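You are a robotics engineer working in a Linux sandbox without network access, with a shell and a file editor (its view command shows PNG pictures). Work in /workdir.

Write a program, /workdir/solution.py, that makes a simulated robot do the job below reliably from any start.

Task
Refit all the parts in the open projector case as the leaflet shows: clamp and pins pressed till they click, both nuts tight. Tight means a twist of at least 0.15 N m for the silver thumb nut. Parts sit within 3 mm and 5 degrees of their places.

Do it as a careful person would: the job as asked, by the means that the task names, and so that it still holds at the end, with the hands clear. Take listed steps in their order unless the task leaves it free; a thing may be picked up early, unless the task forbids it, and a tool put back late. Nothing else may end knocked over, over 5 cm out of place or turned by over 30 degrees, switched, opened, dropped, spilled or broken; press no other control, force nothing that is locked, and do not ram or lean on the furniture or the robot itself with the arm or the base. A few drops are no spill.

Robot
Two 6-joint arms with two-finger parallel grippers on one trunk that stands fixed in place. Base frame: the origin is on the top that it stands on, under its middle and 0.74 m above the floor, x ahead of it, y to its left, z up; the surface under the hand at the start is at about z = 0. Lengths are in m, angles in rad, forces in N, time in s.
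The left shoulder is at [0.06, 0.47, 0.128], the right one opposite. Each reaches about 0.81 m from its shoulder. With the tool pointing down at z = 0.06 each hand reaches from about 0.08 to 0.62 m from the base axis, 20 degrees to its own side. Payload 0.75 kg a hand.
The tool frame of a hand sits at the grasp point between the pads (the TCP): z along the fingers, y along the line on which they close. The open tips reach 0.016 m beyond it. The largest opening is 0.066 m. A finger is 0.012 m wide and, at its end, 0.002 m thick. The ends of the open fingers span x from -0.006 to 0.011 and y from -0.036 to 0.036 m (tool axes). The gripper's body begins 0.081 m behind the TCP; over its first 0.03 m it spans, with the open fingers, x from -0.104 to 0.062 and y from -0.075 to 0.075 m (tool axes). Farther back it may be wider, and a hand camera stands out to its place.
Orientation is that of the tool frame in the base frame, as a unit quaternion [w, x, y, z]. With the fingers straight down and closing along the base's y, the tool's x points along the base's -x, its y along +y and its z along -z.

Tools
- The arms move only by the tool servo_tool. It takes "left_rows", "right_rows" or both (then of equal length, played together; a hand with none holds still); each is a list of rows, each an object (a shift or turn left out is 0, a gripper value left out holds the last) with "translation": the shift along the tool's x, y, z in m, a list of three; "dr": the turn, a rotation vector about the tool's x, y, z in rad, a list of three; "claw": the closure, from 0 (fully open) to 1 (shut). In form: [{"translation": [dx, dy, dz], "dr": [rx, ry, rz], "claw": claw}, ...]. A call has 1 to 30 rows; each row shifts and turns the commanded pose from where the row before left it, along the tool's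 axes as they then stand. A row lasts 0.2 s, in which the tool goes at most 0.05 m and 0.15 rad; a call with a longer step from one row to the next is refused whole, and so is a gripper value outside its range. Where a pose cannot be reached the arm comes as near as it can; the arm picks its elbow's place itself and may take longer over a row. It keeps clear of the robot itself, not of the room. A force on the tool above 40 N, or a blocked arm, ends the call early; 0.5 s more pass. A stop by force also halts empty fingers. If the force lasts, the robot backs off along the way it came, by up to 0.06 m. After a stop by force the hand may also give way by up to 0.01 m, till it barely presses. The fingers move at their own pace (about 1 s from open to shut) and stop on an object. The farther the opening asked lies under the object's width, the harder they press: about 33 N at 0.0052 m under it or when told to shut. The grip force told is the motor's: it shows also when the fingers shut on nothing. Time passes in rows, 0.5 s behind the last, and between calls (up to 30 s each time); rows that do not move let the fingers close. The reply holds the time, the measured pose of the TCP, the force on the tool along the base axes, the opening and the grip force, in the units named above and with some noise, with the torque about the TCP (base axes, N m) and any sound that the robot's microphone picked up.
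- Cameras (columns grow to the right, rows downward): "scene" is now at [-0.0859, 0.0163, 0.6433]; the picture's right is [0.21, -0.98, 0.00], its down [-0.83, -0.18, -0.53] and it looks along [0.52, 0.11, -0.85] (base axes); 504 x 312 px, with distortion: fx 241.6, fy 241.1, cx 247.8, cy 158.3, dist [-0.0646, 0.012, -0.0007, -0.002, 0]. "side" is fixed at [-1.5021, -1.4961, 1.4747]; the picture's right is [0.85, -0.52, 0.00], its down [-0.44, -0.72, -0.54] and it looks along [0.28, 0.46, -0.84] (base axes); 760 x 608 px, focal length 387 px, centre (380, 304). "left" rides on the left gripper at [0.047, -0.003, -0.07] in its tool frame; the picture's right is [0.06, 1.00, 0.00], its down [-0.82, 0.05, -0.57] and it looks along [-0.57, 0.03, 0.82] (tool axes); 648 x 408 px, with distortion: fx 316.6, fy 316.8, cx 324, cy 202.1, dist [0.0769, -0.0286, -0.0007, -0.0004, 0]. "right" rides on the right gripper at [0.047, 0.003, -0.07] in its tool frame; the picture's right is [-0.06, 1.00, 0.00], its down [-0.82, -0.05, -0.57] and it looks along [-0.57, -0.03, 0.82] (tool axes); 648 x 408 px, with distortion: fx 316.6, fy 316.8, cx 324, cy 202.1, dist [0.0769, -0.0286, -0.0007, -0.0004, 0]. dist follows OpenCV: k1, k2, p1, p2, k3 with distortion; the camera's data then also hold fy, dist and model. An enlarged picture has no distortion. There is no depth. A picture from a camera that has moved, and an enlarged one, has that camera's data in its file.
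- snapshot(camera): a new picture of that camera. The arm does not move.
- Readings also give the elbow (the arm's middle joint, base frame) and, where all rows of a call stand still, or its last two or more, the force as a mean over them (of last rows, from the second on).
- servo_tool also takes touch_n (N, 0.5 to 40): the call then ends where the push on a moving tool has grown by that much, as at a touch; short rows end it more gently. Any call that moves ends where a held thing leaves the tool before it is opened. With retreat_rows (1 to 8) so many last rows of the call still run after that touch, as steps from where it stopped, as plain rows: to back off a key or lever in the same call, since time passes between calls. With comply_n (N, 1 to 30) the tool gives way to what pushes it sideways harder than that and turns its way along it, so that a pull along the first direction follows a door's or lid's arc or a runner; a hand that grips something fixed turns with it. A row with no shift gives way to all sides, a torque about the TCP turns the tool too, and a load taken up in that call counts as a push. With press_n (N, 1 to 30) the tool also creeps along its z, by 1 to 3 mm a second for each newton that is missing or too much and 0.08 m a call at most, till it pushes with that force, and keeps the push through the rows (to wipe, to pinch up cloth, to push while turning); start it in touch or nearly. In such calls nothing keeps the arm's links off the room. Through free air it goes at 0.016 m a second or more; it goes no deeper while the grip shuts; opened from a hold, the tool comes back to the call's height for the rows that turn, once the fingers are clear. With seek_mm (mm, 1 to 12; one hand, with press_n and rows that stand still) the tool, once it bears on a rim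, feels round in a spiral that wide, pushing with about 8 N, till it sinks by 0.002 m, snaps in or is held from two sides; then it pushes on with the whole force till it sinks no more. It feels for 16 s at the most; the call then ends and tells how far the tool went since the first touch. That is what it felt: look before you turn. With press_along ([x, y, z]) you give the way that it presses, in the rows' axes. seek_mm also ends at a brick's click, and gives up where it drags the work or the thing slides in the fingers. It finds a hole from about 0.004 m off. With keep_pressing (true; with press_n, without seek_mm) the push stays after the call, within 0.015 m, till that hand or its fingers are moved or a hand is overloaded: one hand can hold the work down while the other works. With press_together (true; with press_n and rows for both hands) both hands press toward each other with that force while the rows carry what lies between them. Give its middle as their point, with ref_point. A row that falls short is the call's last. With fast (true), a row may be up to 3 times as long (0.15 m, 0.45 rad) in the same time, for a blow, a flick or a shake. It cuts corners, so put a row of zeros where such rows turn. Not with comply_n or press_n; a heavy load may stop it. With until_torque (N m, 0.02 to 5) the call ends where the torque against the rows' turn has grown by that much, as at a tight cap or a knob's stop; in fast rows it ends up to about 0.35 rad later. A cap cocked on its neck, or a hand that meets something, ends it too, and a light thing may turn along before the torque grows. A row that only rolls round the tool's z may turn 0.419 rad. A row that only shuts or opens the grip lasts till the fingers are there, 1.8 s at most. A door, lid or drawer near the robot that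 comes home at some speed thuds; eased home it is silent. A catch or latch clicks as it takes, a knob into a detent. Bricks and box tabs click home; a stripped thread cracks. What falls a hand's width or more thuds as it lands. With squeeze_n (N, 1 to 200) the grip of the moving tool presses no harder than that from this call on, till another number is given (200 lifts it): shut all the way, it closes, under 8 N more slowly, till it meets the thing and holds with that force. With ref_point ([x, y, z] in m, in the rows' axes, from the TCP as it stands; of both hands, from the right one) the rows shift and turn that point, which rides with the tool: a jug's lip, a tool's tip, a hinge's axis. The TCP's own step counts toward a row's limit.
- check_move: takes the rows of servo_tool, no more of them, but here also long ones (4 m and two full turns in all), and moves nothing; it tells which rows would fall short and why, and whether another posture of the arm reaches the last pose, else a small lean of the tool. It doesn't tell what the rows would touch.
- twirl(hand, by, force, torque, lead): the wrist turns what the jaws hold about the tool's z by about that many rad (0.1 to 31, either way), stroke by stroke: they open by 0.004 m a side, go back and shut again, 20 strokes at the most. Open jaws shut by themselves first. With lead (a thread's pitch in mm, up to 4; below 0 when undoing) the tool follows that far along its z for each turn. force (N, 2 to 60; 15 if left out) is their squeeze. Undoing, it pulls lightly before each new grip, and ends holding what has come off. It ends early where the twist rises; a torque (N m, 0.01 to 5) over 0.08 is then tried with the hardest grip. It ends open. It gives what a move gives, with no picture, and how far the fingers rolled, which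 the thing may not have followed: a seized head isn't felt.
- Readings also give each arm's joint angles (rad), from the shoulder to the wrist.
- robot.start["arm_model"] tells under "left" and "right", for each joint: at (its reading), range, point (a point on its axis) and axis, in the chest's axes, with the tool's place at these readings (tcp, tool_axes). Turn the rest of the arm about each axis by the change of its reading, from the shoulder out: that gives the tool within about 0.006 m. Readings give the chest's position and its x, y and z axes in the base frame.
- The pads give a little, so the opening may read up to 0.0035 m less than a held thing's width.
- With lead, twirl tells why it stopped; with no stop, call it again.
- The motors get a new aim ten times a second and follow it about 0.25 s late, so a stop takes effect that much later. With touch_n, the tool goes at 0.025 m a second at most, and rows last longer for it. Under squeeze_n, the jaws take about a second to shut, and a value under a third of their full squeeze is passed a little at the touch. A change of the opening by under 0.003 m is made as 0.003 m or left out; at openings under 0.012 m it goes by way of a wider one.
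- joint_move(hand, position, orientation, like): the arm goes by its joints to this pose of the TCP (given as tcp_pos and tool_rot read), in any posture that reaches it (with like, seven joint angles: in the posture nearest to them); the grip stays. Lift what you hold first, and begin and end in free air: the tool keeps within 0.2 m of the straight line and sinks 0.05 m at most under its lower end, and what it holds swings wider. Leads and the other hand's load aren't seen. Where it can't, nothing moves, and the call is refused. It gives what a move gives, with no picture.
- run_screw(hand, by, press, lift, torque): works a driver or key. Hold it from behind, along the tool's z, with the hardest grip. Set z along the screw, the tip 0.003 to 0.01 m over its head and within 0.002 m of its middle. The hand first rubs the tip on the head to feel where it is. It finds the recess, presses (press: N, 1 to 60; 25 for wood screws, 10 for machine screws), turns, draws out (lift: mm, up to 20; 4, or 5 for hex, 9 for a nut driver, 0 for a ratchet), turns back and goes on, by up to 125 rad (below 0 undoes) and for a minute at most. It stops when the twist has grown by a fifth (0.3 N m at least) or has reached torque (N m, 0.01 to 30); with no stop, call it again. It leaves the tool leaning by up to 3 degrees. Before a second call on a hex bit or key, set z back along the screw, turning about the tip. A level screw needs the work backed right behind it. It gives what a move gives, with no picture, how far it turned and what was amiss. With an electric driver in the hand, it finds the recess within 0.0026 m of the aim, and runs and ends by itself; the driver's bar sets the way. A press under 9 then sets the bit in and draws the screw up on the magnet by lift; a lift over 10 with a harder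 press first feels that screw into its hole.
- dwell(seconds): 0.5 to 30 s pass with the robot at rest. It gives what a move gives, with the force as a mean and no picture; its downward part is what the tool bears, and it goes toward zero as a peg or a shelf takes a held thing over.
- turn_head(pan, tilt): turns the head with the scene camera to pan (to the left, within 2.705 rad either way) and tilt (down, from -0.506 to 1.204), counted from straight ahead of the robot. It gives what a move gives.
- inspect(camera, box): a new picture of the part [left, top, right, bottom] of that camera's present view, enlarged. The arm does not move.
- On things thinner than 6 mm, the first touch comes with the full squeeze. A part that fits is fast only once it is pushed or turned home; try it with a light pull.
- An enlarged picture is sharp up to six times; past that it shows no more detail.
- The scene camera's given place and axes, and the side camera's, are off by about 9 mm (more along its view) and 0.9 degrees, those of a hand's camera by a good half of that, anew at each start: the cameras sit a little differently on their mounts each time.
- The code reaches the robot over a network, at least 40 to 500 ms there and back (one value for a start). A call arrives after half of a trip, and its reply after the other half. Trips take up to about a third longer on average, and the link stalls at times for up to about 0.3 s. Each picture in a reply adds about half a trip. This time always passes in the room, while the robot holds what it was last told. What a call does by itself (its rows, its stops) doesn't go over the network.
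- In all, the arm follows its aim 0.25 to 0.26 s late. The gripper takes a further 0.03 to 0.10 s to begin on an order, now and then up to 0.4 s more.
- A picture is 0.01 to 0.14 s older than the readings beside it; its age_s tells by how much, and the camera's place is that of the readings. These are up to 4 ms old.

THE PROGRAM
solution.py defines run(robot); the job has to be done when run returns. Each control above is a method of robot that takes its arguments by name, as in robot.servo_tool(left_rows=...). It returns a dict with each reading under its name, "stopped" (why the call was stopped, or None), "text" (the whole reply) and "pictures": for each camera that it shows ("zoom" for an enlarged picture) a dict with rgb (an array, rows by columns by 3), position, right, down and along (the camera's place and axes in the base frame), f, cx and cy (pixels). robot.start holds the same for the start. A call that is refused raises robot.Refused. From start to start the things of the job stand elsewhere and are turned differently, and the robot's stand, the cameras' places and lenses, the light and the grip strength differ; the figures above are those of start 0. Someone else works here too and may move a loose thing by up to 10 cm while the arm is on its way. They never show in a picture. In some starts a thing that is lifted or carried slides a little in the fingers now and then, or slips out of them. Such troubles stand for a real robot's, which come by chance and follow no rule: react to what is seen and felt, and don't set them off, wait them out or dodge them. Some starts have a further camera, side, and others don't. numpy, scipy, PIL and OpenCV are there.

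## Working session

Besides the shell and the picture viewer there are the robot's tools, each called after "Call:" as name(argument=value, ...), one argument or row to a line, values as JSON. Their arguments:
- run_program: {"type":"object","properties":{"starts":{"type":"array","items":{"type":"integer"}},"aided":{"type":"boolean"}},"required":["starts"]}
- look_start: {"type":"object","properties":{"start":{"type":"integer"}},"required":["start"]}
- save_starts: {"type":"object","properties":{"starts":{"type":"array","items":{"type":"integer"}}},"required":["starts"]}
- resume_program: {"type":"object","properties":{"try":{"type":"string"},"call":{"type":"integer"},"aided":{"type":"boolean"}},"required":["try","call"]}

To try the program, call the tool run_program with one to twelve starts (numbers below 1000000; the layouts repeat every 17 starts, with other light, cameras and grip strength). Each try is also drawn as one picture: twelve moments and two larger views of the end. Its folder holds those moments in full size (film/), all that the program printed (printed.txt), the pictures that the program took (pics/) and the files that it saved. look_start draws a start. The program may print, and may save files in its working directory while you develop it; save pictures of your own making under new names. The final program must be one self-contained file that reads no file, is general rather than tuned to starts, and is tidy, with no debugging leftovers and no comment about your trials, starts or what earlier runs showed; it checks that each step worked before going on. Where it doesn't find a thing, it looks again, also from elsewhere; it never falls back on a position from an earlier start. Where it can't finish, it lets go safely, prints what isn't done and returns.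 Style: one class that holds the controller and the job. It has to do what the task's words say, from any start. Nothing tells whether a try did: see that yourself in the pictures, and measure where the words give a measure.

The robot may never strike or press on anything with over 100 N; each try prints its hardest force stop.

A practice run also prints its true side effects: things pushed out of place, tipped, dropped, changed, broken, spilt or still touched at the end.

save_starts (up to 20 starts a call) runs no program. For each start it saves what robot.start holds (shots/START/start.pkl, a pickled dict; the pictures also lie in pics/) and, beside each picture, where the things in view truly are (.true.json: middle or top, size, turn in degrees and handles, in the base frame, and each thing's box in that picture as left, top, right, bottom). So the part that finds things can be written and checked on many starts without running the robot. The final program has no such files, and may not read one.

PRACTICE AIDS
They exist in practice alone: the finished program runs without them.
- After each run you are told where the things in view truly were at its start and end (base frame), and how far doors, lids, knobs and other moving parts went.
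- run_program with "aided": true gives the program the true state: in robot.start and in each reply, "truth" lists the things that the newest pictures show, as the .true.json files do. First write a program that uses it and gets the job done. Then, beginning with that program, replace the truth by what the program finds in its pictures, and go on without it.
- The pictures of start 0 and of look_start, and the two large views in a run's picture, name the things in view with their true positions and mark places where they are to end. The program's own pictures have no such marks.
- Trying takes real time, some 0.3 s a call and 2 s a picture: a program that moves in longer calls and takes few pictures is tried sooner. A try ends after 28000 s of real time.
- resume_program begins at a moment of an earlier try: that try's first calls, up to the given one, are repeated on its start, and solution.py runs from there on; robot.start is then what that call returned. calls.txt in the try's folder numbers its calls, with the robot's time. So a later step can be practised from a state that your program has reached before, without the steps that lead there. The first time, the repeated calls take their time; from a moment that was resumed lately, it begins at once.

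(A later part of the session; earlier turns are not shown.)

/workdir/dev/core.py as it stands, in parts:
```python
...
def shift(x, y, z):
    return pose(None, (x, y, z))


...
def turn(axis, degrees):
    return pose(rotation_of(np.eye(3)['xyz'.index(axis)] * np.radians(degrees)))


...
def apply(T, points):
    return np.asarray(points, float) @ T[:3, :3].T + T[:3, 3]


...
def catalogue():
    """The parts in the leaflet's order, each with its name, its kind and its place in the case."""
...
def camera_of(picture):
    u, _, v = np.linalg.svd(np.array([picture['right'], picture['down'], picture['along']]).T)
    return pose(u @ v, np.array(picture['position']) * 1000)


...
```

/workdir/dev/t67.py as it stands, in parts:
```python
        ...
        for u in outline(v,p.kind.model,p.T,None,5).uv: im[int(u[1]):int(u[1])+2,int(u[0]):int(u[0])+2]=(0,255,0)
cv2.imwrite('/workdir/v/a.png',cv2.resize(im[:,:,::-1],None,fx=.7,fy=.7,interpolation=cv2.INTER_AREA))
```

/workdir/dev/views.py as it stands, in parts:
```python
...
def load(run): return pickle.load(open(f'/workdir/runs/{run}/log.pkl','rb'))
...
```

View /workdir/runs/035_start1005/film.png

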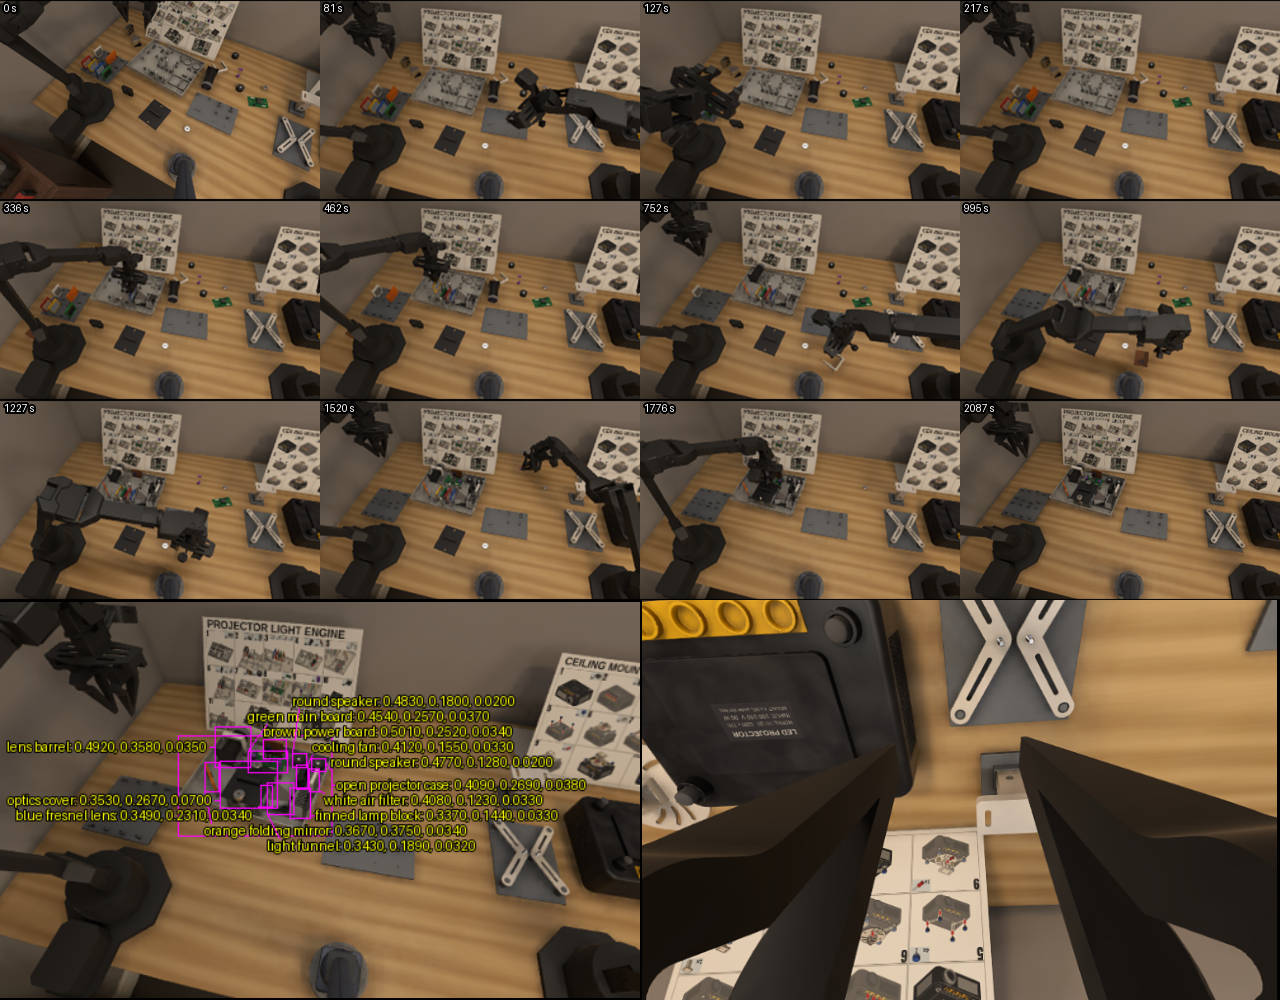

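```bash
cd /workdir/dev; export OMP_NUM_THREADS=1 OPENBLAS_NUM_THREADS=1; sed -n 883,975p core.py; tail -30 ../runs/035_start1005/calls.txt | cut -c1-150; ls ../runs/035_start1005/pics | tail -12
```

```text
# ---------------------------------------------------------------- what there is to know of each part

X, Y, Z = np.eye(3)
SIDES = (-Z, X, -X, Y, -Y, Z)


class Thing(Record):
    """A record that is equal only to itself."""
    __eq__, __ne__, __hash__ = object.__eq__, object.__ne__, object.__hash__


def lying(model, down):
    """The pose in which a model rests on the table with about this direction down."""
    planes = ConvexHull(model.corners).equations
    plane = planes[(planes[:, :3] @ unit(down)).argmax()]
    axis = np.cross(plane[:3], -Z)
    axis = unit(axis) if np.linalg.norm(axis) > 1e-6 else X
    return pose(rotation_of(axis * np.arccos(np.clip(-plane[2], -1, 1))), (0, 0, -plane[3]))


def symmetries_of(middle, **folds):
    """The turns about its middle that leave a part looking the same."""
    turns = [[turn(axis, 360 * k / fold) for k in range(fold)] for axis, fold in folds.items()]
    return [shift(*middle) @ np.linalg.multi_dot([np.eye(4), np.eye(4), *each]) @ shift(*-middle)
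            for each in itertools.product(*turns)]


def kind_of(shape, cue, downs, grips, entry, crease=24.5, **folds):
    """A kind of part. `cue` is its most telling colour; `downs` are the directions that may point down as it lies,
    the usual one first; `entry` is how deep it goes into its guides. A grip is (middle, closing direction, width,
    how far the fingertips pass the middle, drawback). `folds` tell how often it looks the same in a turn about an
    axis."""
    model = build(shape, 0.7, crease)
    return Thing(model=model, cue=model.palette[cue], rests=[lying(model, down) for down in downs], grips=grips,
                 entry=entry, symmetries=symmetries_of(model.middle, **folds), cloud=cloud_of(model, 3.0),
                 solid=solid_of(shape), grain=min(2.5, model.radius / 12),
                 round=folds.get('z', 1) > 4, oblong=folds == {'z': 2, 'x': 2}, grasps={}, fixing=None)


def flat_grips(width, length, height, depth=5):
    """Grips for a plate: by its faces along the top, and across its edges for when it has fallen over."""
    grips = [((0, y, height - 6), X, width, depth, abs(y) / 30) for y in (0, -16, 16)]
    past = width / 2 - 1
    return grips + [((0, y, height / 2), Z, height, past, 1) for y in (-14, 14)] + [((0, 0, 16), Y, length, past, 2)]


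def catalogue():
    """The parts in the leaflet's order, each with its name, its kind and its place in the case."""
    def plate(*colours):
        return kind_of(plate_shape(*colours), 0, (-Z, X), flat_grips(6, 58, 52), 22, z=2, x=2)

    funnel = kind_of(funnel_shape(), 1, (-Z, X, (-1, 0, -0.1), (0, 1, 0.2), (0, -1, 0.2), (-0.2, 0, 1)),
                     [((0, 0, 32), X, 44, 5, 0), ((18, 0, 34), Y, 51, 5, 2), ((0, 0, 4), Y, 52, 2, 3)], 10)
    lamp = kind_of(lamp_shape(), 0, SIDES, [((0, 0, 34), Y, 52, 5, 0), ((0, 0, 16), Y, 52, 5, 1),
                                            ((0, 0, 44), X, 29, 2, 1), ((0, 0, 25), Z, 50, 5, 2)], 12)
    barrel = kind_of(barrel_shape(), 0, (-Z, X, -X, Z, Y, -Y), [((0, y, 29), axis, 46, 7, abs(y + 42) / 20 + cost)
                     for y in (-42, -25, -62) for axis, cost in ((X, 0), (Z, 1))], 18)
    mirror = kind_of(mirror_shape(), 0, (-Z, X, -X, Y), flat_grips(6, 72, 52)[:-1], 22, x=2)
    clamp = kind_of(clamp_shape(), 0, (Y, -Z, Z, X), [((x, 0, 57), Y, 16, 3, abs(x) / 15) for x in (0, -16, 16)]
                    + [((27.5, 0, z), X, 5, 4, 0) for z in (14, 32)] + [((27.5, 0, 16), Y, 16, 4, 1)]
                    + [((x, 0, 56.6), Z, 9, 4, 0.5) for x in (0, 14)], 12, z=2)
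    fan = kind_of(fan_shape(), 0, (-Z, X), [((0, 0, 34), Y, 50, 5, 0), ((0, 16, 43), X, 15, 4, 0.5),
                                            ((0, 0, 14), Y, 50, 5, 1)], 18, z=2, x=4)
    sieve = kind_of(filter_shape(), 0, (-Z, X), flat_grips(8, 52, 50), 20, z=2, x=2)
    power = kind_of(power_shape(), 0, ((-1, 0, -0.2), (1, 0, -0.3), -Z, (-1, -0.5, 0.3), (1, 0.5, 0.2)),
                    [((0, y, 46), X, 4, 5, abs(y) / 30) for y in (0, -17, 17)]
                    + [((0, y, 26), Z, 52, 3, 0.5) for y in (0, -17, 17)]
                    + [((0, 0, z), Y, 58, 3, 1) for z in (12, 24)] + [((0, 0, 9), X, 8, 4, 1)], 16)
    speaker = kind_of(speaker_shape(), 0, (-Z, Z, X), [((0, 0, 15.5), X, 36, 4, 0), ((0, 0, 6), X, 36, 3, 1),
                                                       ((0, 0, 12), Z, 23, 5, 2)], 9, z=24)
    board = kind_of(board_shape(), 0, (-Z, (0, 0.8, 0.7), (0.4, 0, 1), Z),
                    [((0, 0, 11), Y, 24, 4, 0), ((0, 0, 11), X, 24, 4, 0.3), ((30, 0, 1), Y, 52, 3, 3),
                     ((39, 14, 1), Z, 2, 4, 3)], 7, z=2)
    pin = kind_of(pin_shape(), 0, (X, Z), [((0, 0, 8), X, 13.4, 4, 0), ((0, 0, -8.5), X, 4.6, 4.5, 0.5),
                                           ((0, 0, 2.5), Z, 25, 3, 4)], 10, crease=60, z=24)
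    cover = kind_of(cover_shape(), 0, (-Z, (0, 0.3, 1)), [((x, 0, 11), Y, 10, 5, abs(x) / 15) for x in (0, -18, 18)]
                    + [((x, 48, 1.2), Z, 2.5, 5, 3) for x in (-25, 25)] + [((0, 0, 11), X, 59, 4, 4)], 15, z=2)
    nut = kind_of(nut_shape(), 0, (-Z, Z, X), [((0, 0, 11), X, 24.4, 3.5, 0), ((0, 0, 8), Z, 16, 5, 2)], 13, z=24)
    clamp.fixing, sieve.fixing, pin.fixing, nut.fixing = 'click', 'friction', 'click', 'thread'
    parts = [('funnel', funnel, -87, 55, 0, 0), ('lamp block', lamp, -133, 55, 0, 0),
             ('blue lens', plate((44, 72, 130)), -45, 55, 0, 0), ('red glass', plate((160, 40, 29)), -21, 55, 0, 0),
             ('green panel', plate((48, 110, 52), (38, 36, 30)), 3, 55, 0, 0),
             ('yellow lens', plate((185, 138, 22)), 27, 55, 0, 0), ('lens barrel', barrel, 100, -22, 0, 0),
             ('mirror', mirror, 100, 55, 0, 45), ('clamp', clamp, 100, -75, 0, 0), ('fan', fan, -112, -18, 0, 0),
             ('filter', sieve, -145, -18, 0, 0), ('power board', power, -5, -94, 0, 90),
             ('first speaker', speaker, -131, -85, 0, 0), ('second speaker', speaker, -78, -85, 0, 0),
             ('main board', board, -5, -46, 19.8, 0), ('first pin', pin, -41, -46, 21.6, 0),
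             ('second pin', pin, 31, -46, 21.6, 0), ('cover', cover, -9, 55, 53, 0),
             ('first nut', nut, -9, 8, 55.5, 0), ('second nut', nut, -9, 102, 55.5, 0)]
    return [Thing(name=name, kind=kind, place=shift(x, y, z) @ turn('z', yaw), T=None, quality=0.0, twist=0.0,
                  done=False, pending=None) for name, kind, x, y, z, yaw in parts]


1423 2042.2 s servo_tool
1424 2043.0 s servo_tool
1425 2043.8 s servo_tool
1426 2044.8 s servo_tool
1427 2053.8 s servo_tool
1428 2059.2 s servo_tool
1429 2060.2 s servo_tool
1430 2063.6 s servo_tool
1431 2063.7 s inspect
1432 2064.6 s servo_tool
1433 2065.4 s servo_tool
1434 2066.2 s servo_tool
1435 2067.0 s servo_tool
1436 2068.0 s servo_tool
1437 2069.3 s servo_tool
1438 2070.3 s servo_tool
1439 2071.1 s servo_tool
1440 2071.2 s inspect
1441 2072.1 s servo_tool
1442 2072.9 s servo_tool
1443 2073.9 s servo_tool
1444 2074.7 s servo_tool
1445 2075.7 s servo_tool
1446 2076.5 s servo_tool
1447 2077.2 s servo_tool
1448 2078.1 s servo_tool
1449 2079.0 s servo_tool
1450 2081.1 s servo_tool
1451 2081.9 s joint_move
1452 2087.0 s servo_tool
987_zoom.json
987_zoom.png
988_zoom.json
988_zoom.png
989_zoom.json
989_zoom.png
993_zoom.json
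993_zoom.png
994_zoom.json
994_zoom.png
999_zoom.json
999_zoom.png
```

```bash
cd /workdir/dev; export OMP_NUM_THREADS=1 OPENBLAS_NUM_THREADS=1; mkdir -p ends; cat > ends/035.txt <<'E'
1005 case 0.409 0.269 83; blue 0.349 0.231 0.034 -98; red 0.352 0.255 0.034 -97; green 0.354 0.279 0.034 -97; yellow 0.358 0.303 0.034 -98; mirror 0.367 0.375 0.034 128; filter 0.408 0.123 0.033 -97; fan 0.412 0.155 0.033 -97; power 0.501 0.252 0.034 -7; lamp 0.337 0.144 0.033 82; funnel 0.343 0.189 0.032 82; barrel 0.492 0.358 0.035 83; cover 0.353 0.267 0.07 82; main 0.454 0.257 0.037 83; sp 0.483 0.18 0.02 0; sp 0.477 0.128 0.02 0
1008 case 0.26 0.171 26; blue 0.195 0.2 0.034 -154; red 0.218 0.21 0.034 -154; yellow 0.26 0.232 0.034 -154; mirror 0.326 0.264 0.034 72; filter 0.138 0.09 0.033 26; fan 0.167 0.105 0.033 27; power 0.297 0.085 0.034 -63; lamp 0.117 0.161 0.033 26; funnel 0.158 0.181 0.032 26; barrel 0.381 0.151 0.035 26; cover 0.227 0.216 0.07 26; main 0.276 0.128 0.037 27; sp 0.18 0.037 0.02 0; sp 0.228 0.06 0.02 0; clamp 0.383 0.148 0.039 26
1010 case 0.368 0.262 -87; blue 0.422 0.309 0.034 -87; red 0.423 0.285 0.034 -87; green 0.424 0.261 0.034 -87; yellow 0.424 0.238 0.034 -87; mirror 0.427 0.164 0.034 -42; filter 0.344 0.406 0.033 -88; fan 0.345 0.372 0.033 -87; power 0.274 0.262 0.034 -177; lamp 0.418 0.397 0.033 -87; funnel 0.42 0.351 0.032 -88; barrel 0.301 0.159 0.035 -87; cover 0.422 0.274 0.07 93; main 0.322 0.265 0.037 93; sp 0.28 0.336 0.02 0; sp 0.278 0.389 0.02 0
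1011 case 0.379 0.132 3; blue 0.332 0.184 0.034 -177; red 0.356 0.185 0.034 -177; green 0.38 0.186 0.034 -177; yellow 0.403 0.187 0.034 -177; mirror 0.476 0.191 0.034 48; filter 0.235 0.107 0.033 -178; fan 0.268 0.108 0.033 -177; power 0.379 0.037 0.034 -87; lamp 0.245 0.18 0.033 3; funnel 0.29 0.182 0.032 3; barrel 0.482 0.064 0.035 3; cover 0.368 0.187 0.07 -177; main 0.377 0.086 0.037 3; sp 0.305 0.044 0.02 0; sp 0.252 0.041 0.02 0
1012 case 0.259 0.156 -179; blue 0.304 0.101 0.034 -179; red 0.281 0.1 0.034 1; green 0.256 0.1 0.034 1; yellow 0.232 0.1 0.034 -179; mirror 0.159 0.099 0.034 -134; filter 0.404 0.175 0.033 -179; fan 0.37 0.175 0.033 -179; power 0.263 0.249 0.034 91; lamp 0.392 0.102 0.033 -179; funnel 0.346 0.101 0.032 -179; barrel 0.158 0.226 0.035 -179; cover 0.269 0.102 0.07 -179; main 0.263 0.202 0.037 -179; sp 0.336 0.242 0.02 0; sp 0.389 0.242 0.02 0
E
cat > ends.py <<'E'
import sys,numpy as np
from scipy.optimize import least_squares
import core
P={p.name:p for p in core.catalogue()}
names=dict(blue='blue lens',red='red glass',green='green panel',yellow='yellow lens',mirror='mirror',filter='filter',fan='fan',power='power board',lamp='lamp block',funnel='funnel',barrel='lens barrel',cover='cover',main='main board',clamp='clamp')
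H=dict(blue=34,red=34,green=34,yellow=34,mirror=34,power=34,filter=33,fan=33,lamp=33,funnel=32,barrel=35,main=37,sp=20,cover=70,clamp=39)
for l in open(sys.argv[1]):
    n,rest=l.split(' ',1); it=[x.split() for x in rest.split(';')]; cx,cy,ca=map(float,it[0][1:])
    def errs(v):
        C=core.shift(v[0],v[1],0)@core.turn('z',v[2]); out=[]
        for w in it[1:]:
            x,y,z,a=map(float,w[1:]); ps=[P['first speaker'],P['second speaker']] if w[0]=='sp' else [P[names[w[0]]]]
            e=min((np.array([x,y])*1000-core.apply(C@p.place,p.kind.model.middle)[:2] for p in ps),key=np.linalg.norm)
            yaw=np.degrees(np.arctan2(ps[0].place[1,0],ps[0].place[0,0]))+v[2]
            per=360 if w[0] in('mirror','power','lamp','funnel','barrel') else 180
            out.append((w[0],e,z*1000-H[w[0]],0 if w[0]=='sp' else (a-yaw+per/2)%per-per/2))
        return out
    r=least_squares(lambda v:np.concatenate([o[1] for o in errs(v)]),[cx*1000,cy*1000,ca],bounds=([cx*1000-.5,cy*1000-.5,ca-.5],[cx*1000+.5,cy*1000+.5,ca+.5]))
    o=errs(r.x); w=max(o,key=lambda o:np.linalg.norm(o[1]))
    print(n,len(o),'listed; worst xy %.1f mm (%s), z %.0f mm, turn %.1f deg'%(np.linalg.norm(w[1]),w[0],max(abs(x[2]) for x in o),max(abs(x[3]) for x in o)))
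E
python ends.py ends/035.txt
cat > last.py <<'E'
# the last close views of the case in a run
import sys,glob,json,cv2,numpy as np
out=[]
for d in sorted(glob.glob(f'/workdir/runs/{sys.argv[1]}*')):
    fs=sorted(glob.glob(d+'/pics/*_zoom.png'),key=lambda f:int(f.split('/')[-1].split('_')[0]))
    sc=[f for f in fs if json.load(open(f[:-3]+'json'))['position'][2]>0.55]
    row=[]
    for f in (sc[-1],sc[-2] if len(sys.argv)<3 else sc[-int(sys.argv[2])],fs[-1]):
        im=cv2.imread(f); im=(255*(im/255.)**0.65).astype(np.uint8); s=min(600/im.shape[1],380/im.shape[0]); im=cv2.resize(im,None,fx=s,fy=s,interpolation=cv2.INTER_AREA)
        t=np.zeros((380,600,3),np.uint8); t[:im.shape[0],:im.shape[1]]=im; cv2.putText(t,d[-9:]+' '+f.split('/')[-1][:-9],(4,20),0,.7,(0,255,255),2); row.append(t)
    out.append(np.hstack(row))
cv2.imwrite('/workdir/v/a.png',np.vstack(out))
E
python last.py 035 3
```

```text
1005 15 listed; worst xy 0.8 mm (barrel), z 0 mm, turn 179.6 deg
1008 15 listed; worst xy 1.3 mm (red), z 0 mm, turn 179.3 deg
1010 15 listed; worst xy 1.2 mm (cover), z 0 mm, turn 179.5 deg
1011 15 listed; worst xy 1.1 mm (lamp), z 0 mm, turn 179.6 deg
1012 15 listed; worst xy 1.5 mm (cover), z 0 mm, turn 179.6 deg
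```

View /workdir/v/a.png

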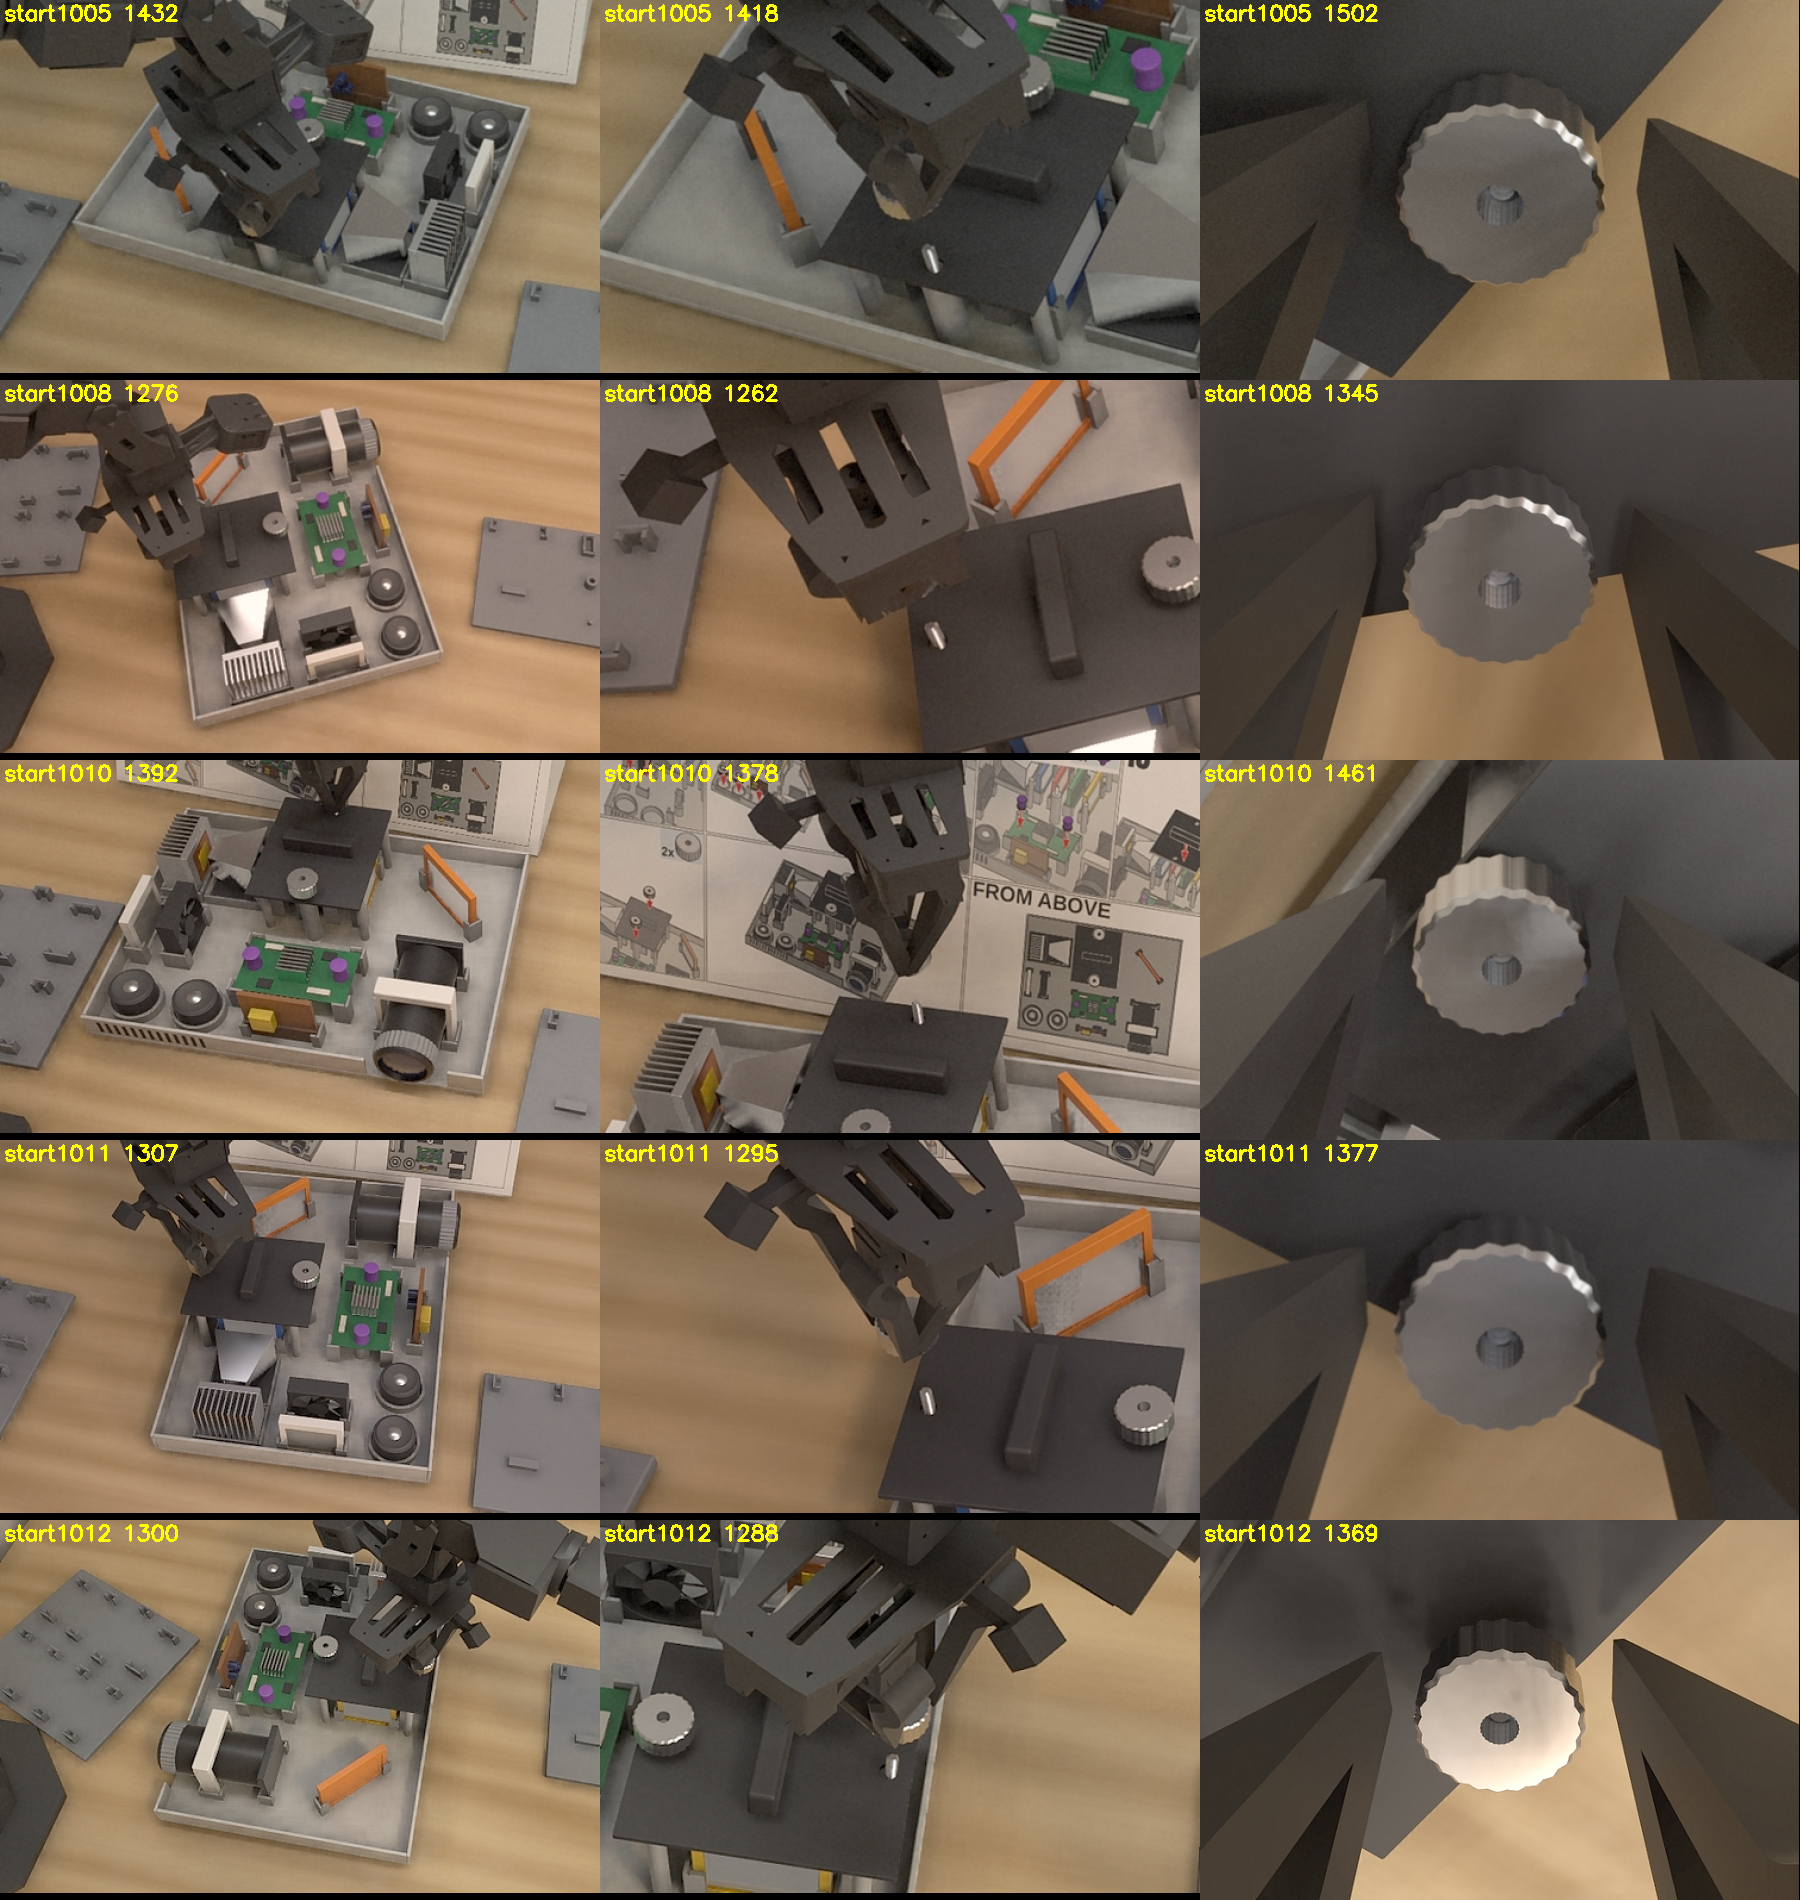

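```bash
cd /workdir/dev; export OMP_NUM_THREADS=1 OPENBLAS_NUM_THREADS=1; sed "s/^    print(n,len(o).*/    print(n,[(x[0],round(x[3],1)) for x in o if abs(x[3])>1])/" ends.py > /tmp/e2.py; PYTHONPATH=. python /tmp/e2.py ends/035.txt; python - <<'E'
import cv2,numpy as np,glob,json
d='/workdir/runs/035_start1010/pics/'
a=cv2.imread(d+'1378_zoom.png'); b=cv2.imread(d+'1392_zoom.png'); print(a.shape,b.shape)
d='/workdir/runs/035_start1005'
fs=sorted(glob.glob(d+'/pics/*_zoom.png'),key=lambda f:int(f.split('/')[-1].split('_')[0]))
sc=[f for f in fs if json.load(open(f[:-3]+'json'))['position'][2]>0.55]
c=cv2.imread(sc[-4]); 
g=lambda im:(255*(cv2.resize(im,(960,600))/255.)**0.7).astype(np.uint8)
cv2.imwrite('/workdir/v/a.png',np.vstack([np.hstack([g(a),g(b)]),np.hstack([g(c),g(cv2.imread(sc[-5]))])]))
E
```

```text
(313, 504, 3) (313, 504, 3)Traceback (most recent call last):
  File "/tmp/e2.py", line 3, in <module>
    import core
  File "/workdir/dev/core.py", line 8, in <module>
    import cv2
ModuleNotFoundError: No module named 'cv2'
```

View /workdir/v/a.png

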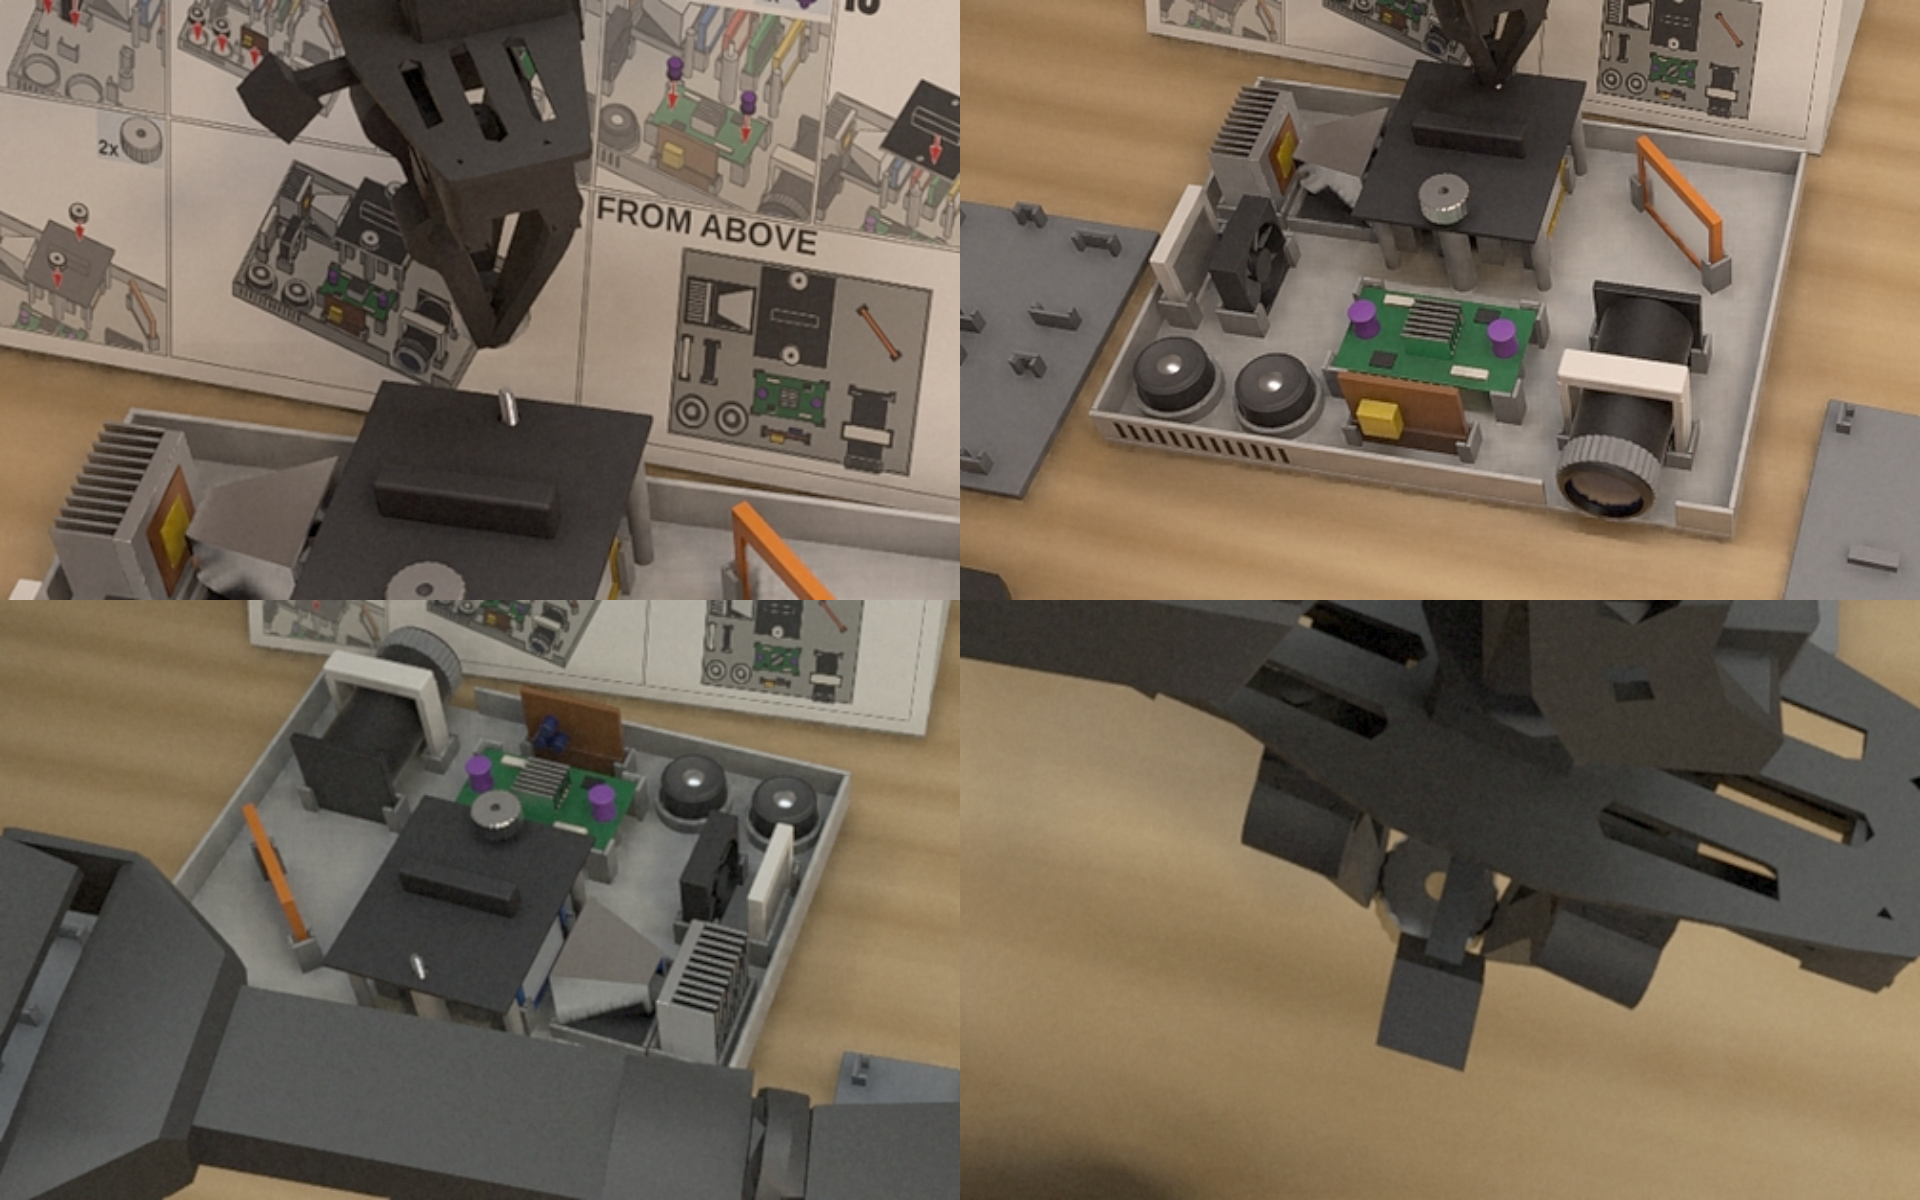

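```bash
cd /workdir/dev; export OMP_NUM_THREADS=1 OPENBLAS_NUM_THREADS=1; cp /tmp/e2.py t70.py; python t70.py ends/035.txt; sed -i "s/+v\[2\]\$/+v[2]+180*(w[0]=='power')/" ends.py; python ends.py ends/035.txt
```

```text
1005 [('power', np.float64(-179.6))]
1008 [('power', np.float64(-179.3))]
1010 [('power', np.float64(-179.5))]
1011 [('power', np.float64(-179.6))]
1012 [('power', np.float64(-179.6))]
1005 15 listed; worst xy 0.8 mm (barrel), z 0 mm, turn 0.6 deg
1008 15 listed; worst xy 1.3 mm (red), z 0 mm, turn 0.7 deg
1010 15 listed; worst xy 1.2 mm (cover), z 0 mm, turn 0.5 deg
1011 15 listed; worst xy 1.1 mm (lamp), z 0 mm, turn 0.6 deg
1012 15 listed; worst xy 1.5 mm (cover), z 0 mm, turn 0.4 deg
```

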